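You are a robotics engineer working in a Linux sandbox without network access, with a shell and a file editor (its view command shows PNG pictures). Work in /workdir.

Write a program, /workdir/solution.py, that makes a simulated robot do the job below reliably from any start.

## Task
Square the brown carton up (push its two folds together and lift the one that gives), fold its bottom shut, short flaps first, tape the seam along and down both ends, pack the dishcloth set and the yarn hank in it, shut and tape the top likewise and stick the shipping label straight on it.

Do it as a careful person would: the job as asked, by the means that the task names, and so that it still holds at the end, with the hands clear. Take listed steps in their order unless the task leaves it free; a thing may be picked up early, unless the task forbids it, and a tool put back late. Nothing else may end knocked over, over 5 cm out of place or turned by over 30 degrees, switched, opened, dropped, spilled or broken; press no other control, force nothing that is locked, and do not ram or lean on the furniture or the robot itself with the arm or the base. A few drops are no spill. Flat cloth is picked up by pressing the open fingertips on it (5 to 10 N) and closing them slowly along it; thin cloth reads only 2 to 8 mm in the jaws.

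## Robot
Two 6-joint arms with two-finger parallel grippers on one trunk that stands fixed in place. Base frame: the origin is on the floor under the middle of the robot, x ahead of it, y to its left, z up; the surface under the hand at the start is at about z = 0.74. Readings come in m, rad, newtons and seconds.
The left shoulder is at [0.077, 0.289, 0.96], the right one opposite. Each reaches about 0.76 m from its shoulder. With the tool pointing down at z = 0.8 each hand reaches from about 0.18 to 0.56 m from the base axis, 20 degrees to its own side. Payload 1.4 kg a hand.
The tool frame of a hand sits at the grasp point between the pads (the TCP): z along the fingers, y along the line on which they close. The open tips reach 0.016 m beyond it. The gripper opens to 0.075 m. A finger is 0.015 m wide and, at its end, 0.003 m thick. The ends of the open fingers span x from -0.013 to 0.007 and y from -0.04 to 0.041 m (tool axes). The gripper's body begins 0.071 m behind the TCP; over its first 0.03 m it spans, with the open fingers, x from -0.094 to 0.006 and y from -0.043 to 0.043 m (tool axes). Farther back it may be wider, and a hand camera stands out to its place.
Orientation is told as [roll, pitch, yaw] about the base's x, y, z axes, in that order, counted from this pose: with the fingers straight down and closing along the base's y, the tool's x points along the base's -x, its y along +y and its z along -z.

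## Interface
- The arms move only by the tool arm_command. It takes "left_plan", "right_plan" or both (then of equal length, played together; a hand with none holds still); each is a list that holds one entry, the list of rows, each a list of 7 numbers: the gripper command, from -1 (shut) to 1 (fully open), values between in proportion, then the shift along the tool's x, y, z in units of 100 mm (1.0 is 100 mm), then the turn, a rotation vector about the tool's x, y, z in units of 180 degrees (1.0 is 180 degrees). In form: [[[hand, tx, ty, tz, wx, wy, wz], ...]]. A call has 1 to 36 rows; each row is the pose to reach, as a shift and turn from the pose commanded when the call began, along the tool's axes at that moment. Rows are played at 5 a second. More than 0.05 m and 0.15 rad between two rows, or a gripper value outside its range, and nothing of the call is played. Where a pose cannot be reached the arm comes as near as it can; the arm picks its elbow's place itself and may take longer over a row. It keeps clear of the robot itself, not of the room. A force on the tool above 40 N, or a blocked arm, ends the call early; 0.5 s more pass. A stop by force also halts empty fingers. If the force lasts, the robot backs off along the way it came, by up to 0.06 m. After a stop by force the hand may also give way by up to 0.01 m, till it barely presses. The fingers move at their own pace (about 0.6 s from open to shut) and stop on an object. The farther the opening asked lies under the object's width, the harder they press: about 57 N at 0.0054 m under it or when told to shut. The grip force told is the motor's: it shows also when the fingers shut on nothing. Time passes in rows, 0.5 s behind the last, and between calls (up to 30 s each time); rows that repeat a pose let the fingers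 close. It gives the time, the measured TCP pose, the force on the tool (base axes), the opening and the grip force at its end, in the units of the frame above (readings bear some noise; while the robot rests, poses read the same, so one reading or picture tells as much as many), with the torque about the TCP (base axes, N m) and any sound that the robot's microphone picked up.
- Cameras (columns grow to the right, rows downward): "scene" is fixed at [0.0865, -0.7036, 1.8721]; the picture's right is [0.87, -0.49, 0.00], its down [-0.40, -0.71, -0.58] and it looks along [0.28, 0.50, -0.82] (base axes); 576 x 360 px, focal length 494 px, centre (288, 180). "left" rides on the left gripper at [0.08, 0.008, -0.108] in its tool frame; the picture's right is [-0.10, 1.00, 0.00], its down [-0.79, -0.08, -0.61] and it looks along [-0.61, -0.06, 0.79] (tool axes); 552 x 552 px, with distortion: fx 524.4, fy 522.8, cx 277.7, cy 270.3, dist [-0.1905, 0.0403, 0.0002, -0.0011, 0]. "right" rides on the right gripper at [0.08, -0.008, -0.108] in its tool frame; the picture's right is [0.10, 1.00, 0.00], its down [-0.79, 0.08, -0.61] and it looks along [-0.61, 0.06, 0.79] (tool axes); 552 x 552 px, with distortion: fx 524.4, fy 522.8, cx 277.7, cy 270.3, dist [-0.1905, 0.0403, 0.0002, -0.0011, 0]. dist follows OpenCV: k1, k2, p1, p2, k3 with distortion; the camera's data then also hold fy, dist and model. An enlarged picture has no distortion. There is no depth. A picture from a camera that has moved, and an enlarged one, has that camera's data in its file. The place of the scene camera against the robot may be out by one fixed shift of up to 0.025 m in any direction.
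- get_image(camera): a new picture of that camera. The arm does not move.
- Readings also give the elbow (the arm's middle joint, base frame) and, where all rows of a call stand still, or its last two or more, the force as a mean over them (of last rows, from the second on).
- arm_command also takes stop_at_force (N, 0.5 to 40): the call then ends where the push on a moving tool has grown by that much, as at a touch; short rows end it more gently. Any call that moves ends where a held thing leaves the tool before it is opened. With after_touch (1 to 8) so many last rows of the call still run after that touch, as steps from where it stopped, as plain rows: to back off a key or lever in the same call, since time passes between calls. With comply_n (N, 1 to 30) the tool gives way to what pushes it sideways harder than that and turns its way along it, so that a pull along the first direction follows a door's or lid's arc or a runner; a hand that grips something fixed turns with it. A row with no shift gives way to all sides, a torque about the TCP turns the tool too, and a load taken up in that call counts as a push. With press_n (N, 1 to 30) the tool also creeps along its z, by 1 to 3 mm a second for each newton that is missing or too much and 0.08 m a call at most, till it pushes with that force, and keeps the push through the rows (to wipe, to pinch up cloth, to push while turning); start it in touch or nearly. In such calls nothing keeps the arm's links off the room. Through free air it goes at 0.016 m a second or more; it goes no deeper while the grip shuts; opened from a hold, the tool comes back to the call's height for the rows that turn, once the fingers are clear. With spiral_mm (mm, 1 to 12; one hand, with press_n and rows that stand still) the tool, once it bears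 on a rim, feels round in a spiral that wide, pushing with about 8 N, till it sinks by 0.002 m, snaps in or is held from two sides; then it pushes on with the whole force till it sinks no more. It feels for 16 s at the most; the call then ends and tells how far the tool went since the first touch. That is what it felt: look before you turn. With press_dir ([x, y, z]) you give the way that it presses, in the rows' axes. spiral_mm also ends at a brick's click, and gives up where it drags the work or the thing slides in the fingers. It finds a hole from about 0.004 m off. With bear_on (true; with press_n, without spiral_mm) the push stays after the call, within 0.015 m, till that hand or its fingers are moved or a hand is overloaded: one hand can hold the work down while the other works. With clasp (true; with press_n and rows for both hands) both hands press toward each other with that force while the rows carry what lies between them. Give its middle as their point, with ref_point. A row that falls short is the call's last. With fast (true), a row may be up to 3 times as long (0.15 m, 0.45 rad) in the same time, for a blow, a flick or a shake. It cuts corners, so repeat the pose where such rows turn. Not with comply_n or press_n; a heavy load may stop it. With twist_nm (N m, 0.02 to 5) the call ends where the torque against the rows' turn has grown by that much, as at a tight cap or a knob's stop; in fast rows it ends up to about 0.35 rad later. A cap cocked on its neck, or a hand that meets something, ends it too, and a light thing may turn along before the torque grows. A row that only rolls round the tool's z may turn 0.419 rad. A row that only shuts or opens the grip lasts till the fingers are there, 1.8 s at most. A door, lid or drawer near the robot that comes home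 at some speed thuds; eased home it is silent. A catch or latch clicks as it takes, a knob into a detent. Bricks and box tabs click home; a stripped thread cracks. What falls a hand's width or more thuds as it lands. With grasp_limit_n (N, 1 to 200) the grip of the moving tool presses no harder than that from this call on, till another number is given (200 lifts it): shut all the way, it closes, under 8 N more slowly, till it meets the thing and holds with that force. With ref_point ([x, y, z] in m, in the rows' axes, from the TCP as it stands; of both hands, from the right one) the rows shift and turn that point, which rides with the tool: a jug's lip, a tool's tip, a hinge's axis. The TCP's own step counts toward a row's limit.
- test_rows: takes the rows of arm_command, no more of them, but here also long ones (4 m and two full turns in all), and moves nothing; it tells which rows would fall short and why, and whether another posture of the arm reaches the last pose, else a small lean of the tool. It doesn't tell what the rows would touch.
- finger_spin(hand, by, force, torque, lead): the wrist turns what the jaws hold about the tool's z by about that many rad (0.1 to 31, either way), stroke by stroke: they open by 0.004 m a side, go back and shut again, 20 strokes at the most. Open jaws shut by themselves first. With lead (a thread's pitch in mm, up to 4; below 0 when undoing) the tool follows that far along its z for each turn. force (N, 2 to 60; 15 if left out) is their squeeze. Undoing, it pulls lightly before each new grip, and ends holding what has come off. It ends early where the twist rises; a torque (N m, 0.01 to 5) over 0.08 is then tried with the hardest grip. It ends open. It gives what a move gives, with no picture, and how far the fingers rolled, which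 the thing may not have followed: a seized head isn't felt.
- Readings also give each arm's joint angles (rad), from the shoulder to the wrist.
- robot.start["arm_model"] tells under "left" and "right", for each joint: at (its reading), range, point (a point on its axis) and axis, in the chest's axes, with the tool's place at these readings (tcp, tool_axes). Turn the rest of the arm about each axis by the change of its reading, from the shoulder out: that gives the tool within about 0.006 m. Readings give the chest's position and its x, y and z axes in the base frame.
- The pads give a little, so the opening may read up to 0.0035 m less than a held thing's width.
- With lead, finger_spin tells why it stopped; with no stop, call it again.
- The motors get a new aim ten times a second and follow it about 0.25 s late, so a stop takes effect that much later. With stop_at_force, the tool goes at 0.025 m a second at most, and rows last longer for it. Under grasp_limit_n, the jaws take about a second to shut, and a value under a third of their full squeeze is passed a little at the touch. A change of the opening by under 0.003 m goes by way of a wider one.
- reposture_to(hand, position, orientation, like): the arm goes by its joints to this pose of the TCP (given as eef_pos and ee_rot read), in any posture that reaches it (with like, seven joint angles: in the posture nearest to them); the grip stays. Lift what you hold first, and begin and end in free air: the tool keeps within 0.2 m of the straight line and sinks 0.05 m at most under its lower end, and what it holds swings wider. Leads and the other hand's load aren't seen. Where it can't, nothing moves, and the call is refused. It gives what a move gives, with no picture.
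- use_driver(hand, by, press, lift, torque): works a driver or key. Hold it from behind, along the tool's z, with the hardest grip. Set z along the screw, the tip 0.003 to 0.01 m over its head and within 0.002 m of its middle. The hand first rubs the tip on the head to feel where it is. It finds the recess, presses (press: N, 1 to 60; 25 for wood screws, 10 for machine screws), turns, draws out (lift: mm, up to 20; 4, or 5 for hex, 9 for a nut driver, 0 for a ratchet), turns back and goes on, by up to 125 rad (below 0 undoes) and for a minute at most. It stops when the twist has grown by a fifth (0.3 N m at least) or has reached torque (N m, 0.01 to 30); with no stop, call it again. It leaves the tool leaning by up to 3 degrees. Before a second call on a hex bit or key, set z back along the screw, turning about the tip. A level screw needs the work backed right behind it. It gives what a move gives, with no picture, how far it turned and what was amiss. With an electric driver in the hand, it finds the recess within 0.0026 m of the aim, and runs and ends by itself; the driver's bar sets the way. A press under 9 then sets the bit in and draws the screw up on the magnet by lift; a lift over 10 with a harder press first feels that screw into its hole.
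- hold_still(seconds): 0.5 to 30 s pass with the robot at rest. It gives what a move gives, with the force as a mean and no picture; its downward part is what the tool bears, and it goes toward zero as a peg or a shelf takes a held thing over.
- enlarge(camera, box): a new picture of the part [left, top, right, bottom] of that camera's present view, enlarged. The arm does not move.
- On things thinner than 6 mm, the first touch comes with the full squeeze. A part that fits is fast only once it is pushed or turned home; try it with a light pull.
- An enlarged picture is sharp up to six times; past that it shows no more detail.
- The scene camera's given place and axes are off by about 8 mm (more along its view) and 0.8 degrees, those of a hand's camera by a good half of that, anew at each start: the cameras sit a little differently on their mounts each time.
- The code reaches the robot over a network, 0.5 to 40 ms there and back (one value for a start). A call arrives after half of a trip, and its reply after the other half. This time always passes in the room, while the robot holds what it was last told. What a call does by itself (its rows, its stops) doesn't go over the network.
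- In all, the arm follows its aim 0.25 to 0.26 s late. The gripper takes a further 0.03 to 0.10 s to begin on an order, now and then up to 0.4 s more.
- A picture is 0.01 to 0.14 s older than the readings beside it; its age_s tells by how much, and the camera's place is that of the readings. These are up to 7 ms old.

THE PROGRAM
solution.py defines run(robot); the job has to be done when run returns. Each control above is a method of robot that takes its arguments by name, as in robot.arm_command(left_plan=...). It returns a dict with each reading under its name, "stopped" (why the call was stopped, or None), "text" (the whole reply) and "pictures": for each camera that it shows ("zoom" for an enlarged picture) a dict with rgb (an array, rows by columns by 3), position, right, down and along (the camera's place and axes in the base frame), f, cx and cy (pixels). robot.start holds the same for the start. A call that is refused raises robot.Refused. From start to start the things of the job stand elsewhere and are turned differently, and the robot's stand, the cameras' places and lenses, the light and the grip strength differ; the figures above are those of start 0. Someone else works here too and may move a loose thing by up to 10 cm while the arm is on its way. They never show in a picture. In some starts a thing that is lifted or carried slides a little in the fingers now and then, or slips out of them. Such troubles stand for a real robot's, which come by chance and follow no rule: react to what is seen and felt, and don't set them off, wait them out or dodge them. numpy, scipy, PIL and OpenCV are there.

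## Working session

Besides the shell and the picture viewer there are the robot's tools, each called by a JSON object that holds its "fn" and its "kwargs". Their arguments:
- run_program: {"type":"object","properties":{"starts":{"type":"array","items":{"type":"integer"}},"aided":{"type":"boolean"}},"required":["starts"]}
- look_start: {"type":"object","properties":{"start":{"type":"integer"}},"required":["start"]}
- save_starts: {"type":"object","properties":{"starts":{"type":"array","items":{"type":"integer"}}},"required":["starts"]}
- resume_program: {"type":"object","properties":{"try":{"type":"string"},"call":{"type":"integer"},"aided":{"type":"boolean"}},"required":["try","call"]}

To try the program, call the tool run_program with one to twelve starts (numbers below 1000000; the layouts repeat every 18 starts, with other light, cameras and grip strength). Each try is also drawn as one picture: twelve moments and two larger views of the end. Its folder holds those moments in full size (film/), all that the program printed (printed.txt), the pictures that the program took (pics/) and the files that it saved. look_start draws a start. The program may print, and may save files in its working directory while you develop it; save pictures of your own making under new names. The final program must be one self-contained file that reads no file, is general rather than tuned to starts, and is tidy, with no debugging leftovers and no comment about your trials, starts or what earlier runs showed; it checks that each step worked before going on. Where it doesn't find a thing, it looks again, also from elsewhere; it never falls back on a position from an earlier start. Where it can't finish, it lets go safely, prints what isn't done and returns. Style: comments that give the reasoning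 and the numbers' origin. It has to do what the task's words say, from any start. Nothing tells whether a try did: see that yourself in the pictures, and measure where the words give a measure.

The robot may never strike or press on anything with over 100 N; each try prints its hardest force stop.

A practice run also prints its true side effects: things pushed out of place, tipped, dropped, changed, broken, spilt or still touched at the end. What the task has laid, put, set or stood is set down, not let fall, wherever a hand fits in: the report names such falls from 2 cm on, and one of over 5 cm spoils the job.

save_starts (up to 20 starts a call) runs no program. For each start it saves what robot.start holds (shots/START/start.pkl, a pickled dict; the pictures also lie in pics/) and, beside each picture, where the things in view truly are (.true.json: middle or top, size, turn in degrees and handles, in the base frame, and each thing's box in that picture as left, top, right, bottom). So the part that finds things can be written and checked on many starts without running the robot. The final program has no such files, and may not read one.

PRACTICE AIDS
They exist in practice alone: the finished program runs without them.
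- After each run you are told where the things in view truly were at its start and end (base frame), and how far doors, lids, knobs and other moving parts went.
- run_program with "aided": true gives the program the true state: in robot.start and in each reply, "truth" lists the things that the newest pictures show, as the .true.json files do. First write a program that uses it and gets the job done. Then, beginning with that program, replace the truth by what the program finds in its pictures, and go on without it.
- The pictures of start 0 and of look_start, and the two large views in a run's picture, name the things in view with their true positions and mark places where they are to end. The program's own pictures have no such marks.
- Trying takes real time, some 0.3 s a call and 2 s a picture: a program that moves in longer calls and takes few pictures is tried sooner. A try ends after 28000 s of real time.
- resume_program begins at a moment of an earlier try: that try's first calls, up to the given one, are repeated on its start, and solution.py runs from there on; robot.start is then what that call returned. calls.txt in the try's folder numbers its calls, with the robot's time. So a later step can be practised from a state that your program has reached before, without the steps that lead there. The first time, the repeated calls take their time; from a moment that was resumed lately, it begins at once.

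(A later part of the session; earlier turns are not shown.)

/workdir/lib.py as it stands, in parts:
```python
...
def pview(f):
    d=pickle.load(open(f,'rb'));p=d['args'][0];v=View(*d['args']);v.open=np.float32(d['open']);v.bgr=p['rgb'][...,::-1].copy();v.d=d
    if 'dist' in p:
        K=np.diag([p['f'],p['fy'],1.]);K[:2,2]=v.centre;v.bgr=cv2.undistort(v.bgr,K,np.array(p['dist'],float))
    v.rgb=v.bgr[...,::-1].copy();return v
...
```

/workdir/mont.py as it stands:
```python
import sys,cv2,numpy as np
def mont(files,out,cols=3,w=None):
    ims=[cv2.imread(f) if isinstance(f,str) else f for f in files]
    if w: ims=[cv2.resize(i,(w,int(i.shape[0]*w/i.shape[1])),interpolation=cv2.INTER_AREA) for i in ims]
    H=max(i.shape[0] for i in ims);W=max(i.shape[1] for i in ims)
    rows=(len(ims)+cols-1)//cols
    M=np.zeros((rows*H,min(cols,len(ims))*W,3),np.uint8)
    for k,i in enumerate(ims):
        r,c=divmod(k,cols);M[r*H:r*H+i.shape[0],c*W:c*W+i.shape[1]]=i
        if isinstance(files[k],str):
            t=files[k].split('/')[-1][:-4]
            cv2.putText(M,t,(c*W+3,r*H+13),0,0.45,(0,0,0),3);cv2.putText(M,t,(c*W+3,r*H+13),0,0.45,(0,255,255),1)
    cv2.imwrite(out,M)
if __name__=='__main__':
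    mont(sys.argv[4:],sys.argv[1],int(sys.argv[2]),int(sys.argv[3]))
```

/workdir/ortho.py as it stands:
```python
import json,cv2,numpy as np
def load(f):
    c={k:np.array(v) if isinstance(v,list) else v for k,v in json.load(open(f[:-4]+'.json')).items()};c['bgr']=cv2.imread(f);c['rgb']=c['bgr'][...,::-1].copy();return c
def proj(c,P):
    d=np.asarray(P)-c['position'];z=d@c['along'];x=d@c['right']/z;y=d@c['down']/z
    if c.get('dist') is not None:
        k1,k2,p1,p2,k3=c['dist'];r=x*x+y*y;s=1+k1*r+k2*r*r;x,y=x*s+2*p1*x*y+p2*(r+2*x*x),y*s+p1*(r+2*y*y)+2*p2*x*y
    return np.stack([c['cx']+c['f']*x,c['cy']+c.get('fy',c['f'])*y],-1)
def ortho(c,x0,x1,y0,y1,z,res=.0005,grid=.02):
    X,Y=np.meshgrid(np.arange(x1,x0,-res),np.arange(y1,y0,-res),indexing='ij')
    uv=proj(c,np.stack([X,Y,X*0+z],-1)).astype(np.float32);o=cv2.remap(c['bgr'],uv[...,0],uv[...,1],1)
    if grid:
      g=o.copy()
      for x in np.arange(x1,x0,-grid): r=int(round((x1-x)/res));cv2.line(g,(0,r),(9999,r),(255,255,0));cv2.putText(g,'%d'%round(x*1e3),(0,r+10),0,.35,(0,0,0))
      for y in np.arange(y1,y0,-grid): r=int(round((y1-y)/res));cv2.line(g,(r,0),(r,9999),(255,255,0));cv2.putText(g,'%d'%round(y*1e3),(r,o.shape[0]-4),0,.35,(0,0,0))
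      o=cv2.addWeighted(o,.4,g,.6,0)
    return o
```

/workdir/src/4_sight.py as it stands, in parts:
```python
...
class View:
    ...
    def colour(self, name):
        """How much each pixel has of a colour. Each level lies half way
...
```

{"fn": "run_program", "kwargs": {"starts": [1,9,10,11,12,13,14,15,16,17], "aided": true}}

```text
start 1: the program ran to its end; ended at 218 s after 135 calls; force stops 0; side effects: none; picture: runs/063_start1/film.png
truly, at the start (base frame, m): brown carton middle [0.451, -0.059, 0.742], turned -63.0 degrees; dishcloth set middle [0.436, 0.224, 0.765], turned 95.0 degrees; brown carton inside top [0.411, -0.079, 0.818], turned -63.0 degrees; yarn hank middle [0.662, 0.212, 0.766], turned 168.0 degrees; shipping label middle [0.571, -0.477, 0.815], turned -57.0 degrees; brown carton back bottom flap middle [0.441, -0.233, 0.751], turned to 0.0 degrees (shut 90.0, open 0.0); brown carton front bottom flap middle [0.372, -0.1, 0.742], turned to 0.0 degrees (shut 90.0, open 0.0); brown carton left bottom flap middle [0.359, -0.067, 0.748], turned to 0.0 degrees (shut 90.0, open 0.0); brown carton back wall middle [0.52, -0.192, 0.751], turned to 178.0 degrees (shut 90.0, open 0.0); brown carton left wall middle [0.434, -0.028, 0.748], turned to 2.0 degrees (shut 90.0, open 0.0); brown carton back top flap middle [0.598, -0.151, 0.751], turned to 0.0 degrees (shut 90.0, open 0.0); brown carton front top flap middle [0.53, -0.018, 0.742], turned to 0.0 degrees (shut 90.0, open 0.0); brown carton left top flap middle [0.51, 0.011, 0.748], turned to 0.0 degrees (shut 90.0, open 0.0); red tape gun middle [0.391, -0.496, 0.769], turned -82.0 degrees; label feeder middle [0.592, -0.463, 0.777], turned -57.0 degrees
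truly, at the end (base frame, m): brown carton middle [0.454, -0.062, 0.742], turned -63.0 degrees; dishcloth set middle [0.436, 0.401, 0.765], turned -179.0 degrees; brown carton inside top [0.414, -0.082, 0.818], turned -63.0 degrees; yarn hank middle [0.662, 0.212, 0.766], turned 168.0 degrees; shipping label middle [0.571, -0.477, 0.815], turned -57.0 degrees; red tape gun middle [0.391, -0.496, 0.769], turned -82.0 degrees; brown carton back bottom flap middle [0.444, -0.236, 0.751], turned to 0.0 degrees (shut 90.0, open 0.0); label feeder middle [0.592, -0.463, 0.777], turned -57.0 degrees; brown carton back wall middle [0.523, -0.195, 0.751], turned to 178.0 degrees (shut 90.0, open 0.0)
truly, parts that move: brown carton back bottom flap turns from 90 (shut) to 0 (open) degrees: 0 at the start, 0 to 0 on the way, 0 at the end; brown carton front bottom flap turns from 90 (shut) to 0 (open) degrees: 0 at the start, 0 to 0 on the way, 0 at the end; brown carton left bottom flap turns from 90 (shut) to 0 (open) degrees: 0 at the start, 0 to 0 on the way, 0 at the end; brown carton back wall turns from 90 (shut) to 0 (open) degrees: 178 at the start, 178 to 178 on the way, 178 at the end; brown carton left wall turns from 90 (shut) to 0 (open) degrees: 2 at the start, 2 to 2 on the way, 2 at the end; brown carton back top flap turns from 90 (shut) to 0 (open) degrees: 0 at the start, 0 to 0 on the way, 0 at the end; brown carton front top flap turns from 90 (shut) to 0 (open) degrees: 0 at the start, 0 to 0 on the way, 0 at the end; brown carton left top flap turns from 90 (shut) to 0 (open) degrees: 0 at the start, 0 to 0 on the way, 0 at the end
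Setback: stopped in row 10 (left hand): the arm was blocked (forearm on something outside); the commanded pose is now the measured one
Setback: stopped in row 3 (left hand): the arm was blocked (forearm on something outside); the commanded pose is now the measured one
Setback: stopped in row 4 (left hand): the arm was blocked (forearm on something outside); the commanded pose is now the measured one

start 9: the program ran to its end; ended at 871 s after 423 calls; force stops 0; side effects: none; picture: runs/063_start9/film.png
truly, at the start (base frame, m): brown carton middle [0.397, 0.096, 0.742], turned 17.0 degrees; dishcloth set middle [0.369, 0.485, 0.765], turned 158.0 degrees; brown carton inside top [0.411, 0.054, 0.818], turned 17.0 degrees; yarn hank middle [0.605, 0.467, 0.766], turned -172.0 degrees; shipping label middle [0.601, -0.263, 0.815], turned -115.0 degrees; brown carton left top flap middle [0.339, 0.167, 0.748], turned to 0.0 degrees (shut 90.0, open 0.0); brown carton front top flap middle [0.371, 0.181, 0.742], turned to 0.0 degrees (shut 90.0, open 0.0); brown carton left bottom flap middle [0.389, 0.005, 0.748], turned to 0.0 degrees (shut 90.0, open 0.0); brown carton left wall middle [0.364, 0.086, 0.748], turned to 2.0 degrees (shut 90.0, open 0.0); brown carton front bottom flap middle [0.424, 0.012, 0.742], turned to 0.0 degrees (shut 90.0, open 0.0); brown carton back top flap middle [0.515, 0.226, 0.751], turned to 0.0 degrees (shut 90.0, open 0.0); brown carton back wall middle [0.541, 0.141, 0.751], turned to 178.0 degrees (shut 90.0, open 0.0); brown carton back bottom flap middle [0.567, 0.056, 0.751], turned to 0.0 degrees (shut 90.0, open 0.0); red tape gun middle [0.427, -0.321, 0.769], turned -90.0 degrees
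truly, at the end (base frame, m): brown carton middle [0.483, 0.049, 0.792], turned -87.0 degrees; dishcloth set middle [0.369, 0.485, 0.765], turned 158.0 degrees; yarn hank middle [0.605, 0.467, 0.766], turned -172.0 degrees; shipping label middle [0.601, -0.263, 0.815], turned -115.0 degrees; brown carton left wall middle [0.401, 0.157, 0.792], turned to 89.9 degrees (shut 90.0, open 0.0); brown carton left top flap middle [0.401, 0.157, 0.877], turned to 0.2 degrees (shut 90.0, open 0.0); brown carton left bottom flap middle [0.403, 0.119, 0.746], turned to 89.8 degrees (shut 90.0, open 0.0); brown carton back wall middle [0.33, 0.041, 0.792], turned to 90.1 degrees (shut 90.0, open 0.0); brown carton back top flap middle [0.33, 0.042, 0.881], turned to 1.3 degrees (shut 90.0, open 0.0); brown carton back bottom flap middle [0.368, 0.043, 0.742], turned to 90.0 degrees (shut 90.0, open 0.0); brown carton front bottom flap middle [0.445, 0.047, 0.742], turned to 90.1 degrees (shut 90.0, open 0.0); brown carton front top flap middle [0.484, 0.049, 0.881], turned to -1.3 degrees (shut 90.0, open 0.0); pattern card middle [0.788, 0.51, 0.88], turned -90.0 degrees
truly, parts that move: brown carton left top flap turns from 90 (shut) to 0 (open) degrees: 0 at the start, 0 to 0.4 on the way, 0.2 at the end; brown carton front top flap turns from 90 (shut) to 0 (open) degrees: 0 at the start, -1.3 to 3 on the way, -1.3 at the end; brown carton left bottom flap turns from 90 (shut) to 0 (open) degrees: 0 at the start, 0 to 114.4 on the way, 89.8 at the end; brown carton left wall turns from 90 (shut) to 0 (open) degrees: 2 at the start, 2 to 135 on the way, 89.9 at the end; brown carton front bottom flap turns from 90 (shut) to 0 (open) degrees: 0 at the start, 0 to 90.3 on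 the way, 90.1 at the end; brown carton back top flap turns from 90 (shut) to 0 (open) degrees: 0 at the start, -1.1 to 2 on the way, 1.3 at the end; brown carton back wall turns from 90 (shut) to 0 (open) degrees: 178 at the start, 45 to 178 on the way, 90.1 at the end; brown carton back bottom flap turns from 90 (shut) to 0 (open) degrees: 0 at the start, 0 to 90.3 on the way, 90 at the end
Setback: the hand did not get over the dishcloth set
Setback: stopped in row 6 (right hand): the arm was blocked; the commanded pose is now the measured one
Setback: the hand did not get over the dishcloth set
Setback: the hand did not get over the dishcloth set
Setback: the hand did not get over the dishcloth set

start 10: the program ran to its end; ended at 1066 s after 507 calls; force stops 0; side effects: none; picture: runs/063_start10/film.png
truly, at the start (base frame, m): brown carton middle [0.413, -0.035, 0.742], turned -90.0 degrees; dishcloth set middle [0.346, 0.227, 0.765], turned -68.0 degrees; brown carton inside top [0.368, -0.035, 0.818], turned -90.0 degrees; yarn hank middle [0.506, 0.326, 0.766], turned -78.0 degrees; shipping label middle [0.538, -0.46, 0.815], turned -90.0 degrees; brown carton back bottom flap middle [0.324, -0.185, 0.751], turned to 0.0 degrees (shut 90.0, open 0.0); brown carton back wall middle [0.413, -0.185, 0.751], turned to 178.0 degrees (shut 90.0, open 0.0); brown carton front bottom flap middle [0.324, -0.035, 0.742], turned to 0.0 degrees (shut 90.0, open 0.0); brown carton left bottom flap middle [0.328, 0.0, 0.748], turned to 0.0 degrees (shut 90.0, open 0.0); brown carton left wall middle [0.413, 0.0, 0.748], turned to 2.0 degrees (shut 90.0, open 0.0); brown carton left top flap middle [0.498, 0.0, 0.748], turned to 0.0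 degrees (shut 90.0, open 0.0); brown carton back top flap middle [0.502, -0.185, 0.751], turned to 0.0 degrees (shut 90.0, open 0.0); brown carton front top flap middle [0.502, -0.035, 0.742], turned to 0.0 degrees (shut 90.0, open 0.0); red tape gun middle [0.347, -0.484, 0.769], turned -80.0 degrees
truly, at the end (base frame, m): brown carton middle [0.494, -0.02, 0.792], turned -93.0 degrees; dishcloth set middle [0.377, -0.017, 0.772], turned -92.0 degrees; yarn hank middle [0.461, -0.016, 0.773], turned 89.0 degrees; shipping label middle [0.388, -0.025, 0.845], turned -2.0 degrees; brown carton right top flap middle [0.414, -0.09, 0.839], turned to 89.9 degrees (shut 90.0, open 0.0); brown carton right wall middle [0.412, -0.129, 0.792], turned to 89.9 degrees (shut 90.0, open 0.0); brown carton back top flap middle [0.378, -0.015, 0.843], turned to 90.2 degrees (shut 90.0, open 0.0); brown carton right bottom flap middle [0.414, -0.09, 0.745], turned to 89.7 degrees (shut 90.0, open 0.0); brown carton front top flap middle [0.455, -0.019, 0.843], turned to 90.1 degrees (shut 90.0, open 0.0); brown carton back wall middle [0.34, -0.014, 0.792], turned to 90.1 degrees (shut 90.0, open 0.0); brown carton back bottom flap middle [0.378, -0.015, 0.742], turned to 90.0 degrees (shut 90.0, open 0.0); brown carton front bottom flap middle [0.455, -0.018, 0.742], turned to 90.0 degrees (shut 90.0, open 0.0); brown carton left top flap middle [0.42, 0.057, 0.839], turned to 89.9 degrees (shut 90.0, open 0.0); brown carton left bottom flap middle [0.42, 0.057, 0.745], turned to 89.7 degrees (shut 90.0, open 0.0); brown carton left wall middle [0.422, 0.095, 0.792], turned to 89.9 degrees (shut 90.0, open 0.0); label feeder middle [0.564, -0.46, 0.777], turned -90.0 degrees
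truly, parts that move: brown carton back bottom flap turns from 90 (shut) to 0 (open) degrees: 0 at the start, 0 to 90.3 on the way, 90 at the end; brown carton back wall turns from 90 (shut) to 0 (open) degrees: 178 at the start, 45 to 178 on the way, 90.1 at the end; brown carton front bottom flap turns from 90 (shut) to 0 (open) degrees: 0 at the start, 0 to 90.3 on the way, 90 at the end; brown carton left bottom flap turns from 90 (shut) to 0 (open) degrees: 0 at the start, 0 to 116.9 on the way, 89.7 at the end; brown carton left wall turns from 90 (shut) to 0 (open) degrees: 2 at the start, 2 to 135 on the way, 89.9 at the end; brown carton left top flap turns from 90 (shut) to 0 (open) degrees: 0 at the start, 0 to 115.9 on the way, 89.9 at the end; brown carton back top flap turns from 90 (shut) to 0 (open) degrees: 0 at the start, -1.9 to 90.3 on the way, 90.2 at the end; brown carton front top flap turns from 90 (shut) to 0 (open) degrees: 0 at the start, -3.5 to 90.3 on the way, 90.1 at the end
Setback: the hand did not get over the dishcloth set

start 11: the program ran to its end; ended at 601 s after 309 calls; force stops 0; side effects: none; picture: runs/063_start11/film.png
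truly, at the start (base frame, m): brown carton middle [0.389, 0.113, 0.742], turned -83.0 degrees; dishcloth set middle [0.468, 0.358, 0.765], turned 38.0 degrees; brown carton inside top [0.344, 0.108, 0.818], turned -83.0 degrees; yarn hank middle [0.617, 0.159, 0.766], turned -98.0 degrees; shipping label middle [0.558, -0.256, 0.815], turned -98.0 degrees; brown carton back bottom flap middle [0.319, -0.046, 0.751], turned to 0.0 degrees (shut 90.0, open 0.0); brown carton back wall middle [0.407, -0.036, 0.751], turned to 178.0 degrees (shut 90.0, open 0.0); brown carton left bottom flap middle [0.3, 0.138, 0.748], turned to 0.0 degrees (shut 90.0, open 0.0); brown carton left wall middle [0.384, 0.148, 0.748], turned to 2.0 degrees (shut 90.0, open 0.0); brown carton back top flap middle [0.495, -0.025, 0.751], turned to 0.0 degrees (shut 90.0, open 0.0); brown carton front bottom flap middle [0.301, 0.102, 0.742], turned to 0.0 degrees (shut 90.0, open 0.0); brown carton left top flap middle [0.469, 0.158, 0.748], turned to 0.0 degrees (shut 90.0, open 0.0); brown carton front top flap middle [0.477, 0.124, 0.742], turned to 0.0 degrees (shut 90.0, open 0.0); label feeder middle [0.584, -0.259, 0.777], turned -98.0 degrees; red tape gun middle [0.403, -0.376, 0.769], turned -101.0 degrees
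truly, at the end (base frame, m): dishcloth set middle [0.325, 0.62, 0.765], turned 39.0 degrees; brown carton inside top [0.358, 0.291, 0.818], turned -91.0 degrees; yarn hank middle [0.617, 0.159, 0.766], turned -98.0 degrees; shipping label middle [0.558, -0.256, 0.815], turned -98.0 degrees; brown carton left wall middle [0.404, 0.325, 0.748], turned to 2.0 degrees (shut 90.0, open 0.0); brown carton right bottom flap middle [0.315, 0.106, 0.744], turned to 0.0 degrees (shut 90.0, open 0.0); brown carton right wall middle [0.4, 0.105, 0.744], turned to 2.0 degrees (shut 90.0, open 0.0); brown carton left top flap middle [0.489, 0.323, 0.748], turned to 0.0 degrees (shut 90.0, open 0.0); brown carton left bottom flap middle [0.319, 0.327, 0.748], turned to 0.0 degrees (shut 90.0, open 0.0); brown carton back bottom flap middle [0.311, 0.142, 0.751], turned to 0.1 degrees (shut 90.0, open 0.0); brown carton back wall middle [0.4, 0.14, 0.751], turned to 178.0 degrees (shut 90.0, open 0.0); brown carton front top flap middle [0.492, 0.288, 0.742], turned to 0.0 degrees (shut 90.0, open 0.0); brown carton front bottom flap middle [0.314, 0.291, 0.742], turned to 0.1 degrees (shut 90.0, open 0.0); brown carton right top flap middle [0.484, 0.103, 0.744], turned to 0.0 degrees (shut 90.0, open 0.0); brown carton back top flap middle [0.489, 0.138, 0.751], turned to 0.1 degrees (shut 90.0, open 0.0); label feeder middle [0.584, -0.259, 0.777], turned -98.0 degrees
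truly, parts that move: brown carton back bottom flap turns from 90 (shut) to 0 (open) degrees: 0 at the start, 0 to 0.1 on the way, 0.1 at the end; brown carton back wall turns from 90 (shut) to 0 (open) degrees: 178 at the start, 178 to 178 on the way, 178 at the end; brown carton left bottom flap turns from 90 (shut) to 0 (open) degrees: 0 at the start, 0 to 0 on the way, 0 at the end; brown carton left wall turns from 90 (shut) to 0 (open) degrees: 2 at the start, 2 to 2 on the way, 2 at the end; brown carton back top flap turns from 90 (shut) to 0 (open) degrees: 0 at the start, 0 to 0.1 on the way, 0.1 at the end; brown carton front bottom flap turns from 90 (shut) to 0 (open) degrees: 0 at the start, 0 to 0.1 on the way, 0.1 at the end; brown carton left top flap turns from 90 (shut) to 0 (open) degrees: 0 at the start, 0 to 0 on the way, 0 at the end; brown carton front top flap turns from 90 (shut) to 0 (open) degrees: 0 at the start, 0 to 0 on the way, 0 at the end
Setback: the robot is in its own way
Setback: stopped in row 4 (right hand): the arm was blocked (hand on something outside); the commanded pose is now the measured one
Setback: stopped in row 4 (right hand): the arm was blocked (hand on something outside); the commanded pose is now the measured one
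Setback: the fingers did not get down beside the folds

start 12: the program ran to its end; ended at 329 s after 192 calls; force stops 0; side effects: none; picture: runs/063_start12/film.png
truly, at the start (base frame, m): brown carton middle [0.493, 0.097, 0.742], turned -81.0 degrees; dishcloth set middle [0.361, 0.397, 0.765], turned 120.0 degrees; brown carton inside top [0.449, 0.089, 0.818], turned -81.0 degrees; yarn hank middle [0.565, 0.36, 0.766], turned 33.0 degrees; shipping label middle [0.544, -0.306, 0.815], turned -71.0 degrees; brown carton back bottom flap middle [0.43, -0.066, 0.751], turned to 0.0 degrees (shut 90.0, open 0.0); brown carton right bottom flap middle [0.44, -0.1, 0.744], turned to -0.0 degrees (shut 90.0, open 0.0); brown carton front bottom flap middle [0.405, 0.082, 0.742], turned to 0.0 degrees (shut 90.0, open 0.0); brown carton left bottom flap middle [0.403, 0.117, 0.748], turned to 0.0 degrees (shut 90.0, open 0.0); brown carton back wall middle [0.518, -0.051, 0.751], turned to 178.0 degrees (shut 90.0, open 0.0); brown carton left wall middle [0.487, 0.131, 0.748], turned to 2.0 degrees (shut 90.0, open 0.0); red tape gun middle [0.367, -0.307, 0.769], turned -87.0 degrees; brown carton back top flap middle [0.605, -0.036, 0.751], turned to 0.0 degrees (shut 90.0, open 0.0); brown carton left top flap middle [0.571, 0.145, 0.748], turned to 0.0 degrees (shut 90.0, open 0.0); brown carton front top flap middle [0.581, 0.111, 0.742], turned to 0.0 degrees (shut 90.0, open 0.0); label feeder middle [0.569, -0.298, 0.777], turned -71.0 degrees
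truly, at the end (base frame, m): brown carton middle [0.493, 0.097, 0.742], turned -81.0 degrees; dishcloth set middle [0.361, 0.397, 0.765], turned 120.0 degrees; brown carton inside top [0.449, 0.089, 0.818], turned -81.0 degrees; yarn hank middle [0.565, 0.36, 0.766], turned 33.0 degrees; shipping label middle [0.544, -0.306, 0.815], turned -71.0 degrees; red tape gun middle [0.367, -0.307, 0.769], turned -87.0 degrees
truly, parts that move: brown carton back bottom flap turns from 90 (shut) to 0 (open) degrees: 0 at the start, 0 to 0 on the way, 0 at the end; brown carton right bottom flap turns from 90 (shut) to 0 (open) degrees: -0 at the start, -0 to -0 on the way, -0 at the end; brown carton front bottom flap turns from 90 (shut) to 0 (open) degrees: 0 at the start, 0 to 0 on the way, 0 at the end; brown carton left bottom flap turns from 90 (shut) to 0 (open) degrees: 0 at the start, 0 to 0 on the way, 0 at the end; brown carton back wall turns from 90 (shut) to 0 (open) degrees: 178 at the start, 178 to 178 on the way, 178 at the end; brown carton left wall turns from 90 (shut) to 0 (open) degrees: 2 at the start, 2 to 2 on the way, 2 at the end; brown carton back top flap turns from 90 (shut) to 0 (open) degrees: 0 at the start, 0 to 0 on the way, 0 at the end; brown carton left top flap turns from 90 (shut) to 0 (open) degrees: 0 at the start, 0 to 0 on the way, 0 at the end
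Setback: the hand did not get over the dishcloth set
Setback: the hand did not get over the dishcloth set
Setback: the hand did not get over the dishcloth set

start 13: the program ran to its end; ended at 632 s after 319 calls; force stops 1, the hardest at 40 N; side effects: tape gun is still touched; picture: runs/063_start13/film.png
truly, at the start (base frame, m): brown carton middle [0.51, 0.138, 0.742], turned -80.0 degrees; dishcloth set middle [0.47, 0.448, 0.765], turned -109.0 degrees; brown carton inside top [0.466, 0.13, 0.818], turned -80.0 degrees; yarn hank middle [0.689, 0.369, 0.766], turned -112.0 degrees; shipping label middle [0.699, -0.285, 0.815], turned -94.0 degrees; brown carton left bottom flap middle [0.42, 0.158, 0.748], turned to 0.0 degrees (shut 90.0, open 0.0); brown carton front bottom flap middle [0.423, 0.123, 0.742], turned to 0.0 degrees (shut 90.0, open 0.0); brown carton back bottom flap middle [0.449, -0.025, 0.751], turned to 0.0 degrees (shut 90.0, open 0.0); brown carton right bottom flap middle [0.458, -0.059, 0.744], turned to -0.0 degrees (shut 90.0, open 0.0); brown carton left wall middle [0.504, 0.173, 0.748], turned to 2.0 degrees (shut 90.0, open 0.0); brown carton back wall middle [0.536, -0.009, 0.751], turned to 178.0 degrees (shut 90.0, open 0.0); brown carton left top flap middle [0.588, 0.187, 0.748], turned to 0.0 degrees (shut 90.0, open 0.0); brown carton front top flap middle [0.598, 0.154, 0.742], turned to 0.0 degrees (shut 90.0, open 0.0); brown carton back top flap middle [0.624, 0.006, 0.751], turned to 0.0 degrees (shut 90.0, open 0.0)
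truly, at the end (base frame, m): brown carton middle [0.397, -0.085, 0.866], turned -35.0 degrees; dishcloth set middle [0.436, 0.454, 0.765], turned 179.0 degrees; brown carton inside top [0.441, -0.022, 0.911], turned -35.0 degrees; yarn hank middle [0.689, 0.369, 0.766], turned -112.0 degrees; shipping label middle [0.699, -0.285, 0.815], turned -94.0 degrees; red tape gun middle [0.25, 0.111, 1.081], turned -33.0 degrees; brown carton back bottom flap middle [0.463, 0.01, 0.917], turned to 90.3 degrees (shut 90.0, open 0.0); brown carton left bottom flap middle [0.381, 0.02, 0.913], turned to 90.0 degrees (shut 90.0, open 0.0); brown carton back wall middle [0.485, 0.041, 0.866], turned to 90.2 degrees (shut 90.0, open 0.0); brown carton front bottom flap middle [0.419, -0.053, 0.917], turned to 90.3 degrees (shut 90.0, open 0.0); brown carton right bottom flap middle [0.502, -0.064, 0.913], turned to 90.0 degrees (shut 90.0, open 0.0); brown carton left wall middle [0.349, 0.042, 0.866], turned to 89.8 degrees (shut 90.0, open 0.0); brown carton right wall middle [0.533, -0.085, 0.866], turned to 89.8 degrees (shut 90.0, open 0.0); brown carton back top flap middle [0.485, 0.041, 0.778], turned to -0.4 degrees (shut 90.0, open 0.0); brown carton left top flap middle [0.349, 0.042, 0.782], turned to 0.1 degrees (shut 90.0, open 0.0); brown carton front top flap middle [0.398, -0.084, 0.778], turned to 2.0 degrees (shut 90.0, open 0.0)
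truly, parts that move: brown carton left bottom flap turns from 90 (shut) to 0 (open) degrees: 0 at the start, 0 to 116.3 on the way, 90 at the end; brown carton front bottom flap turns from 90 (shut) to 0 (open) degrees: 0 at the start, 0 to 90.3 on the way, 90.3 at the end; brown carton back bottom flap turns from 90 (shut) to 0 (open) degrees: 0 at the start, 0 to 90.3 on the way, 90.3 at the end; brown carton right bottom flap turns from 90 (shut) to 0 (open) degrees: -0 at the start, -0.2 to 100.3 on the way, 90 at the end; brown carton left wall turns from 90 (shut) to 0 (open) degrees: 2 at the start, 2 to 135 on the way, 89.8 at the end; brown carton back wall turns from 90 (shut) to 0 (open) degrees: 178 at the start, 45 to 178 on the way, 90.2 at the end; brown carton left top flap turns from 90 (shut) to 0 (open) degrees: 0 at the start, 0 to 0.1 on the way, 0.1 at the end; brown carton front top flap turns from 90 (shut) to 0 (open) degrees: 0 at the start, -0.8 to 2.5 on the way, 2 at the end
Setback: the robot is in its own way

start 14: the program ran to its end; ended at 568 s after 294 calls; force stops 0; side effects: parcel back bottom is still touched; parcel front bottom is still touched; picture: runs/063_start14/film.png
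truly, at the start (base frame, m): brown carton middle [0.31, 0.038, 0.742], turned -66.0 degrees; dishcloth set middle [0.256, 0.36, 0.765], turned -56.0 degrees; brown carton inside top [0.269, 0.02, 0.818], turned -66.0 degrees; yarn hank middle [0.504, 0.258, 0.766], turned 77.0 degrees; shipping label middle [0.448, -0.315, 0.815], turned -110.0 degrees; brown carton back bottom flap middle [0.29, -0.135, 0.751], turned to 0.0 degrees (shut 90.0, open 0.0); brown carton back wall middle [0.371, -0.099, 0.751], turned to 178.0 degrees (shut 90.0, open 0.0); brown carton right bottom flap middle [0.307, -0.166, 0.744], turned to -0.0 degrees (shut 90.0, open 0.0); brown carton right wall middle [0.385, -0.132, 0.744], turned to 2.0 degrees (shut 90.0, open 0.0); brown carton left top flap middle [0.373, 0.104, 0.748], turned to 0.0 degrees (shut 90.0, open 0.0); brown carton back top flap middle [0.452, -0.063, 0.751], turned to 0.0 degrees (shut 90.0, open 0.0); brown carton left wall middle [0.296, 0.07, 0.748], turned to 2.0 degrees (shut 90.0, open 0.0); brown carton front top flap middle [0.391, 0.074, 0.742], turned to 0.0 degrees (shut 90.0, open 0.0); brown carton front bottom flap middle [0.229, 0.002, 0.742], turned to 0.0 degrees (shut 90.0, open 0.0); brown carton left bottom flap middle [0.218, 0.035, 0.748], turned to 0.0 degrees (shut 90.0, open 0.0); label feeder middle [0.473, -0.324, 0.777], turned -110.0 degrees
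truly, at the end (base frame, m): brown carton middle [0.36, -0.081, 0.866], turned -42.0 degrees; dishcloth set middle [0.279, 0.398, 0.765], turned 31.0 degrees; brown carton inside top [0.411, -0.024, 0.911], turned -42.0 degrees; yarn hank middle [0.432, 0.518, 0.766], turned -60.0 degrees; shipping label middle [0.448, -0.315, 0.815], turned -110.0 degrees; brown carton left bottom flap middle [0.356, 0.025, 0.913], turned to 90.0 degrees (shut 90.0, open 0.0); brown carton left wall middle [0.328, 0.051, 0.866], turned to 90.0 degrees (shut 90.0, open 0.0); brown carton front bottom flap middle [0.386, -0.053, 0.917], turned to 90.3 degrees (shut 90.0, open 0.0); brown carton back bottom flap middle [0.437, 0.005, 0.917], turned to 90.3 degrees (shut 90.0, open 0.0); red tape gun middle [0.263, -0.358, 0.769], turned -76.0 degrees; brown carton back wall middle [0.463, 0.033, 0.866], turned to 90.0 degrees (shut 90.0, open 0.0); brown carton left top flap middle [0.329, 0.05, 0.781], turned to 0.9 degrees (shut 90.0, open 0.0); brown carton right bottom flap middle [0.466, -0.073, 0.913], turned to 90.0 degrees (shut 90.0, open 0.0); brown carton front top flap middle [0.361, -0.081, 0.778], turned to 1.0 degrees (shut 90.0, open 0.0); brown carton back top flap middle [0.462, 0.033, 0.778], turned to 1.4 degrees (shut 90.0, open 0.0); brown carton right wall middle [0.495, -0.099, 0.866], turned to 90.0 degrees (shut 90.0, open 0.0)
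truly, parts that move: brown carton back bottom flap turns from 90 (shut) to 0 (open) degrees: 0 at the start, 0 to 90.3 on the way, 90.3 at the end; brown carton back wall turns from 90 (shut) to 0 (open) degrees: 178 at the start, 45 to 178 on the way, 90 at the end; brown carton right bottom flap turns from 90 (shut) to 0 (open) degrees: -0 at the start, -0 to 110.7 on the way, 90 at the end; brown carton right wall turns from 90 (shut) to 0 (open) degrees: 2 at the start, 2 to 135 on the way, 90 at the end; brown carton left top flap turns from 90 (shut) to 0 (open) degrees: 0 at the start, 0 to 5.3 on the way, 0.9 at the end; brown carton back top flap turns from 90 (shut) to 0 (open) degrees: 0 at the start, -0.3 to 2.7 on the way, 1.4 at the end; brown carton left wall turns from 90 (shut) to 0 (open) degrees: 2 at the start, 2 to 135 on the way, 90 at the end; brown carton front top flap turns from 90 (shut) to 0 (open) degrees: 0 at the start, -0.5 to 2.2 on the way, 1 at the end
Setback: the robot is in its own way
Setback: the robot is in its own way
Setback: the robot is in its own way

start 15: the program ran to its end; ended at 306 s after 188 calls; force stops 0; side effects: none; picture: runs/063_start15/film.png
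truly, at the start (base frame, m): brown carton middle [0.454, 0.128, 0.742], turned -72.0 degrees; dishcloth set middle [0.473, 0.404, 0.765], turned 110.0 degrees; brown carton inside top [0.412, 0.114, 0.818], turned -72.0 degrees; yarn hank middle [0.633, 0.409, 0.766], turned -98.0 degrees; shipping label middle [0.706, -0.264, 0.815], turned -108.0 degrees; brown carton back bottom flap middle [0.417, -0.042, 0.751], turned to 0.0 degrees (shut 90.0, open 0.0); brown carton front bottom flap middle [0.37, 0.1, 0.742], turned to 0.0 degrees (shut 90.0, open 0.0); brown carton left bottom flap middle [0.363, 0.135, 0.748], turned to 0.0 degrees (shut 90.0, open 0.0); brown carton right bottom flap middle [0.432, -0.074, 0.744], turned to -0.0 degrees (shut 90.0, open 0.0); brown carton back wall middle [0.501, -0.014, 0.751], turned to 178.0 degrees (shut 90.0, open 0.0); brown carton left wall middle [0.443, 0.161, 0.748], turned to 2.0 degrees (shut 90.0, open 0.0); brown carton left top flap middle [0.524, 0.188, 0.748], turned to 0.0 degrees (shut 90.0, open 0.0); brown carton front top flap middle [0.539, 0.156, 0.742], turned to 0.0 degrees (shut 90.0, open 0.0); brown carton back top flap middle [0.586, 0.014, 0.751], turned to 0.0 degrees (shut 90.0, open 0.0)
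truly, at the end (base frame, m): brown carton middle [0.454, 0.128, 0.742], turned -72.0 degrees; dishcloth set middle [0.473, 0.404, 0.765], turned 110.0 degrees; brown carton inside top [0.412, 0.114, 0.818], turned -72.0 degrees; yarn hank middle [0.633, 0.409, 0.766], turned -98.0 degrees; shipping label middle [0.706, -0.264, 0.815], turned -108.0 degrees; brown carton left wall middle [0.443, 0.161, 0.748], turned to 2.0 degrees (shut 90.0, open 0.0); brown carton left top flap middle [0.524, 0.188, 0.748], turned to 0.0 degrees (shut 90.0, open 0.0); brown carton left bottom flap middle [0.363, 0.135, 0.748], turned to 0.0 degrees (shut 90.0, open 0.0); brown carton front top flap middle [0.539, 0.156, 0.742], turned to 0.0 degrees (shut 90.0, open 0.0); brown carton front bottom flap middle [0.37, 0.1, 0.742], turned to 0.0 degrees (shut 90.0, open 0.0)
truly, parts that move: brown carton back bottom flap turns from 90 (shut) to 0 (open) degrees: 0 at the start, 0 to 0 on the way, 0 at the end; brown carton front bottom flap turns from 90 (shut) to 0 (open) degrees: 0 at the start, 0 to 0 on the way, 0 at the end; brown carton left bottom flap turns from 90 (shut) to 0 (open) degrees: 0 at the start, 0 to 0 on the way, 0 at the end; brown carton right bottom flap turns from 90 (shut) to 0 (open) degrees: -0 at the start, -0 to -0 on the way, -0 at the end; brown carton back wall turns from 90 (shut) to 0 (open) degrees: 178 at the start, 178 to 178 on the way, 178 at the end; brown carton left wall turns from 90 (shut) to 0 (open) degrees: 2 at the start, 2 to 2 on the way, 2 at the end; brown carton left top flap turns from 90 (shut) to 0 (open) degrees: 0 at the start, 0 to 0 on the way, 0 at the end; brown carton front top flap turns from 90 (shut) to 0 (open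) degrees: 0 at the start, 0 to 0 on the way, 0 at the end
Setback: the hand did not get over the dishcloth set
Setback: the hand did not get over the dishcloth set
Setback: the hand did not get over the dishcloth set

start 16: the program ran to its end; ended at 1086 s after 493 calls; force stops 0; side effects: none; picture: runs/063_start16/film.png
truly, at the start (base frame, m): brown carton middle [0.321, 0.073, 0.742], turned -84.0 degrees; dishcloth set middle [0.284, 0.302, 0.765], turned 119.0 degrees; brown carton inside top [0.277, 0.069, 0.818], turned -84.0 degrees; yarn hank middle [0.512, 0.186, 0.766], turned 114.0 degrees; shipping label middle [0.522, -0.317, 0.815], turned -94.0 degrees; brown carton back bottom flap middle [0.248, -0.085, 0.751], turned to 0.0 degrees (shut 90.0, open 0.0); brown carton back wall middle [0.337, -0.076, 0.751], turned to 178.0 degrees (shut 90.0, open 0.0); brown carton right bottom flap middle [0.256, -0.119, 0.744], turned to -0.0 degrees (shut 90.0, open 0.0); brown carton right wall middle [0.34, -0.111, 0.744], turned to 2.0 degrees (shut 90.0, open 0.0); brown carton front bottom flap middle [0.233, 0.064, 0.742], turned to 0.0 degrees (shut 90.0, open 0.0); brown carton back top flap middle [0.425, -0.066, 0.751], turned to 0.0 degrees (shut 90.0, open 0.0); brown carton left bottom flap middle [0.233, 0.099, 0.748], turned to 0.0 degrees (shut 90.0, open 0.0); brown carton left wall middle [0.317, 0.108, 0.748], turned to 2.0 degrees (shut 90.0, open 0.0); brown carton right top flap middle [0.425, -0.102, 0.744], turned to -0.0 degrees (shut 90.0, open 0.0); brown carton left top flap middle [0.402, 0.117, 0.748], turned to 0.0 degrees (shut 90.0, open 0.0); brown carton front top flap middle [0.409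, 0.083, 0.742], turned to 0.0 degrees (shut 90.0, open 0.0)
truly, at the end (base frame, m): brown carton middle [0.498, -0.022, 0.792], turned -93.0 degrees; dishcloth set middle [0.376, -0.012, 0.772], turned 87.0 degrees; yarn hank middle [0.466, -0.008, 0.773], turned 87.0 degrees; shipping label middle [0.392, -0.019, 0.845], turned -4.0 degrees; brown carton left top flap middle [0.425, 0.056, 0.839], turned to 89.9 degrees (shut 90.0, open 0.0); brown carton back top flap middle [0.382, -0.015, 0.843], turned to 90.2 degrees (shut 90.0, open 0.0); brown carton front top flap middle [0.459, -0.019, 0.843], turned to 90.2 degrees (shut 90.0, open 0.0); brown carton back wall middle [0.344, -0.012, 0.792], turned to 90.1 degrees (shut 90.0, open 0.0); brown carton right top flap middle [0.416, -0.091, 0.839], turned to 89.9 degrees (shut 90.0, open 0.0); brown carton left bottom flap middle [0.425, 0.056, 0.745], turned to 89.7 degrees (shut 90.0, open 0.0); brown carton front bottom flap middle [0.459, -0.019, 0.742], turned to 90.0 degrees (shut 90.0, open 0.0); brown carton right wall middle [0.414, -0.129, 0.792], turned to 89.9 degrees (shut 90.0, open 0.0); brown carton right bottom flap middle [0.416, -0.091, 0.745], turned to 89.7 degrees (shut 90.0, open 0.0)
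truly, parts that move: brown carton back bottom flap turns from 90 (shut) to 0 (open) degrees: 0 at the start, 0 to 90.3 on the way, 90 at the end; brown carton back wall turns from 90 (shut) to 0 (open) degrees: 178 at the start, 45 to 178 on the way, 90.1 at the end; brown carton right bottom flap turns from 90 (shut) to 0 (open) degrees: -0 at the start, -0 to 110.4 on the way, 89.7 at the end; brown carton right wall turns from 90 (shut) to 0 (open) degrees: 2 at the start, 2 to 135 on the way, 89.9 at the end; brown carton front bottom flap turns from 90 (shut) to 0 (open) degrees: 0 at the start, 0 to 90.3 on the way, 90 at the end; brown carton back top flap turns from 90 (shut) to 0 (open) degrees: 0 at the start, -1.9 to 90.3 on the way, 90.2 at the end; brown carton left bottom flap turns from 90 (shut) to 0 (open) degrees: 0 at the start, 0 to 116.9 on the way, 89.7 at the end; brown carton left wall turns from 90 (shut) to 0 (open) degrees: 2 at the start, 2 to 135 on the way, 89.9 at the end

start 17: the program ran to its end; ended at 1107 s after 519 calls; force stops 0; side effects: none; picture: runs/063_start17/film.png
truly, at the start (base frame, m): brown carton middle [0.478, 0.118, 0.742], turned -83.0 degrees; dishcloth set middle [0.352, 0.443, 0.765], turned 96.0 degrees; brown carton inside top [0.433, 0.113, 0.818], turned -83.0 degrees; yarn hank middle [0.535, 0.359, 0.766], turned -34.0 degrees; shipping label middle [0.527, -0.208, 0.815], turned -121.0 degrees; brown carton back bottom flap middle [0.407, -0.041, 0.751], turned to 0.0 degrees (shut 90.0, open 0.0); brown carton right bottom flap middle [0.415, -0.076, 0.744], turned to -0.0 degrees (shut 90.0, open 0.0); brown carton front bottom flap middle [0.389, 0.108, 0.742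], turned to 0.0 degrees (shut 90.0, open 0.0); brown carton left bottom flap middle [0.389, 0.143, 0.748], turned to 0.0 degrees (shut 90.0, open 0.0); brown carton back wall middle [0.495, -0.031, 0.751], turned to 178.0 degrees (shut 90.0, open 0.0); brown carton left wall middle [0.474, 0.153, 0.748], turned to 2.0 degrees (shut 90.0, open 0.0); brown carton back top flap middle [0.583, -0.021, 0.751], turned to 0.0 degrees (shut 90.0, open 0.0); brown carton left top flap middle [0.558, 0.163, 0.748], turned to 0.0 degrees (shut 90.0, open 0.0); brown carton front top flap middle [0.566, 0.128, 0.742], turned to 0.0 degrees (shut 90.0, open 0.0); label feeder middle [0.55, -0.222, 0.777], turned -121.0 degrees; red tape gun middle [0.354, -0.331, 0.769], turned -77.0 degrees
truly, at the end (base frame, m): brown carton middle [0.494, 0.015, 0.792], turned -83.0 degrees; dishcloth set middle [0.377, -0.004, 0.772], turned -82.0 degrees; yarn hank middle [0.461, 0.015, 0.773], turned -81.0 degrees; shipping label middle [0.381, 0.008, 0.845], turned -1.0 degrees; brown carton left top flap middle [0.408, 0.078, 0.839], turned to 89.8 degrees (shut 90.0, open 0.0); brown carton back top flap middle [0.38, 0.0, 0.843], turned to 90.1 degrees (shut 90.0, open 0.0); brown carton left wall middle [0.403, 0.116, 0.792], turned to 89.8 degrees (shut 90.0, open 0.0); brown carton front top flap middle [0.456, 0.01, 0.843], turned to 90.1 degrees (shut 90.0, open 0.0); red tape gun middle [0.348, -0.335, 0.769], turned -76.0 degrees; brown carton back wall middle [0.342, -0.005, 0.792], turned to 90.2 degrees (shut 90.0, open 0.0); brown carton right top flap middle [0.428, -0.068, 0.839], turned to 89.8 degrees (shut 90.0, open 0.0); brown carton back bottom flap middle [0.38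, 0.0, 0.742], turned to 90.0 degrees (shut 90.0, open 0.0); brown carton front bottom flap middle [0.456, 0.01, 0.742], turned to 90.0 degrees (shut 90.0, open 0.0); brown carton right wall middle [0.432, -0.106, 0.792], turned to 89.8 degrees (shut 90.0, open 0.0); label feeder middle [0.551, -0.222, 0.777], turned -120.0 degrees; brown carton right bottom flap middle [0.428, -0.068, 0.745], turned to 89.7 degrees (shut 90.0, open 0.0)
truly, parts that move: brown carton back bottom flap turns from 90 (shut) to 0 (open) degrees: 0 at the start, 0 to 90.3 on the way, 90 at the end; brown carton right bottom flap turns from 90 (shut) to 0 (open) degrees: -0 at the start, -0 to 101.9 on the way, 89.7 at the end; brown carton front bottom flap turns from 90 (shut) to 0 (open) degrees: 0 at the start, 0 to 90.3 on the way, 90 at the end; brown carton left bottom flap turns from 90 (shut) to 0 (open) degrees: 0 at the start, 0 to 117.3 on the way, 89.7 at the end; brown carton back wall turns from 90 (shut) to 0 (open) degrees: 178 at the start, 45 to 178 on the way, 90.2 at the end; brown carton left wall turns from 90 (shut) to 0 (open) degrees: 2 at the start, 2 to 135 on the way, 89.8 at the end; brown carton back top flap turns from 90 (shut) to 0 (open) degrees: 0 at the start, -3.8 to 90.3 on the way, 90.1 at the end; brown carton left top flap turns from 90 (shut) to 0 (open) degrees: 0 at the start, 0 to 119.6 on the way, 89.8 at the end
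Setback: the hands did not meet the carton's end walls
Setback: the hands did not meet the carton's end walls
```

```bash
cd /workdir; for s in 9 12 15; do echo "## $s"; grep -E 'find dish' runs/063_start$s/out.txt | sed -n '2,6p' | cut -c1-130; done; rm -f v/a.png; python3 mont.py v/a.png 4 400 $(for s in 9 10 12 15; do n=$(grep -E 'find dish.*hand None' runs/063_start$s/out.txt | head -1 | tr -d '[' | cut -d']' -f1); printf "runs/063_start$s/dbg_%03d_find_dish.jpg " $n; done)
```

```text
## 9
[92] find dishcloth set scene (0.355, 0.446, 154.0) ('T', [0.369, 0.485, 0.765], 158.0, 0, '')
[107] find dishcloth set hand (0.333, 0.491, 164.0) ('T', [0.36, 0.478, 0.765], 158.6, 0, '')
[109] find dishcloth set hand (0.295, 0.513, 158.0) ('T', [0.36, 0.478, 0.765], 158.6, 0, '')
[111] find dishcloth set hand (0.254, 0.529, 158.0) ('T', [0.36, 0.478, 0.765], 158.6, 0, '')
[113] find dishcloth set hand None ('T', [0.36, 0.478, 0.765], 158.6, 0, '')
## 12
[94] find dishcloth set scene (0.355, 0.387, -60.0) ('T', [0.361, 0.397, 0.765], 120.0, 0, '')
[109] find dishcloth set hand None ('T', [0.357, 0.39, 0.765], 120.4, 0, '')
[111] find dishcloth set scene (0.357, 0.39, -60.0) ('T', [0.357, 0.39, 0.765], 120.4, 0, '')
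[112] find dishcloth set scene (0.357, 0.388, -60.0) ('T', [0.357, 0.39, 0.765], 120.4, 0, '')
[114] find dishcloth set hand None ('T', [0.357, 0.39, 0.765], 120.4, 0, '')
## 15
[90] find dishcloth set scene (0.476, 0.383, -70.0) ('T', [0.473, 0.404, 0.765], 110.0, 0, '')
[105] find dishcloth set hand None ('T', [0.475, 0.388, 0.765], 110.0, 0, '')
[107] find dishcloth set scene (0.475, 0.384, -70.0) ('T', [0.475, 0.388, 0.765], 110.0, 0, '')
[108] find dishcloth set scene (0.475, 0.385, -70.0) ('T', [0.475, 0.388, 0.765], 110.0, 0, '')
[110] find dishcloth set hand None ('T', [0.475, 0.388, 0.765], 110.0, 0, '')[ WARN:0@0.016] global loadsave.cpp:275 findDecoder imread_('runs/063_start10/dbg_000_find_dish.jpg'): can't open/read file: check file path/integrity
Traceback (most recent call last):
  File "/workdir/mont.py", line 15, in <module>
    mont(sys.argv[4:],sys.argv[1],int(sys.argv[2]),int(sys.argv[3]))
    ~~~~^^^^^^^^^^^^^^^^^^^^^^^^^^^^^^^^^^^^^^^^^^^^^^^^^^^^^^^^^^^^
  File "/workdir/mont.py", line 4, in mont
    if w: ims=[cv2.resize(i,(w,int(i.shape[0]*w/i.shape[1])),interpolation=cv2.INTER_AREA) for i in ims]
                                   ^^^^^^^
AttributeError: 'NoneType' object has no attribute 'shape'
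```

View /workdir/v/a.png

```text
The path /workdir/v/a.png does not exist. Please provide a valid path.
```

```bash
cd /workdir && grep -E 'find dish|SETB' runs/063_start10/out.txt | cut -c1-130; cat > /tmp/t3.py <<'EOF'
import sys;sys.path.insert(0,'/workdir')
from lib import *
rows=[]
for f in sys.argv[2:]:
    v=pview(f);ims=[v.bgr]+[cv2.cvtColor(np.uint8(255*v.colour(c)),cv2.COLOR_GRAY2BGR) for c in sys.argv[1].split(',')]
    rows.append(np.vstack([cv2.resize(i,(330,330),interpolation=cv2.INTER_AREA) for i in ims]));print(f,v.tint,v.d['args'][2])
cv2.imwrite('v/a.png',np.hstack(rows))
EOF
python3 /tmp/t3.py lime,blue runs/063_start9/dbg_107_find_dish.pkl runs/063_start12/dbg_109_find_dish.pkl runs/063_start15/dbg_105_find_dish.pkl runs/063_start10/dbg_107_find_dish.pkl
```

```text
[94] find dishcloth set scene (0.347, 0.226, 112.0) ('T', [0.346, 0.227, 0.765], -68.0, 0, '')
[95] find dishcloth set scene (0.347, 0.226, 112.0) ('T', [0.346, 0.227, 0.765], -68.0, 0, '')
[108] find dishcloth set hand (0.353, 0.231, 121.0) ('T', [0.345, 0.225, 0.765], -68.1, 0, '')
[110] find dishcloth set hand (0.345, 0.228, 111.0) ('T', [0.345, 0.225, 0.765], -68.1, 0, '')
[112] find dishcloth set hand (0.354, 0.232, 121.0) ('T', [0.345, 0.225, 0.765], -68.1, 0, '')
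[114] find dishcloth set hand (0.344, 0.228, 112.0) ('T', [0.345, 0.225, 0.765], -68.1, 0, '')
[116] find dishcloth set hand (0.354, 0.232, 121.0) ('T', [0.345, 0.225, 0.765], -68.1, 0, '')
[116] SETBACK lay_ready:2086>make_room:2082>take_item:1400>take:1385>line_up:1379 the hand did not get over the dishcloth set T fw
[124] find dishcloth set hand (0.346, 0.227, 113.0) ('T', [0.345, 0.225, 0.765], -68.1, 0, '')
[335] find dishcloth set hand (0.336, 0.4, -120.0) ('T', [0.335, 0.394, 0.765], 59.9, 0, '')
runs/063_start9/dbg_107_find_dish.pkl [-0.073  0.116  5.079] [-0.072  0.131  5.057]
runs/063_start12/dbg_109_find_dish.pkl [-0.044  0.12   4.899] [-0.042  0.142  4.921]
runs/063_start15/dbg_105_find_dish.pkl [-0.046  0.11   4.827] [-0.044  0.136  5.019]Traceback (most recent call last):
  File "/tmp/t3.py", line 5, in <module>
    v=pview(f);ims=[v.bgr]+[cv2.cvtColor(np.uint8(255*v.colour(c)),cv2.COLOR_GRAY2BGR) for c in sys.argv[1].split(',')]
  File "/workdir/lib.py", line 28, in pview
    d=pickle.load(open(f,'rb'));p=d['args'][0];v=View(*d['args']);v.open=np.float32(d['open']);v.bgr=p['rgb'][...,::-1].copy();v.d=d
                  ~~~~^^^^^^^^
FileNotFoundError: [Errno 2] No such file or directory: 'runs/063_start10/dbg_107_find_dish.pkl'
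```

View /workdir/v/a.png

```text
The path /workdir/v/a.png does not exist. Please provide a valid path.
```

```bash
cd /workdir && python3 /tmp/t3.py lime,blue runs/063_start9/dbg_107_find_dish.pkl runs/063_start12/dbg_109_find_dish.pkl runs/063_start15/dbg_105_find_dish.pkl runs/063_start10/dbg_108_find_dish.pkl
```

```text
runs/063_start9/dbg_107_find_dish.pkl [-0.073  0.116  5.079] [-0.072  0.131  5.057]
runs/063_start12/dbg_109_find_dish.pkl [-0.044  0.12   4.899] [-0.042  0.142  4.921]
runs/063_start15/dbg_105_find_dish.pkl [-0.046  0.11   4.827] [-0.044  0.136  5.019]
runs/063_start10/dbg_108_find_dish.pkl [-0.062  0.113  5.05 ] [-0.071  0.147  4.941]
```

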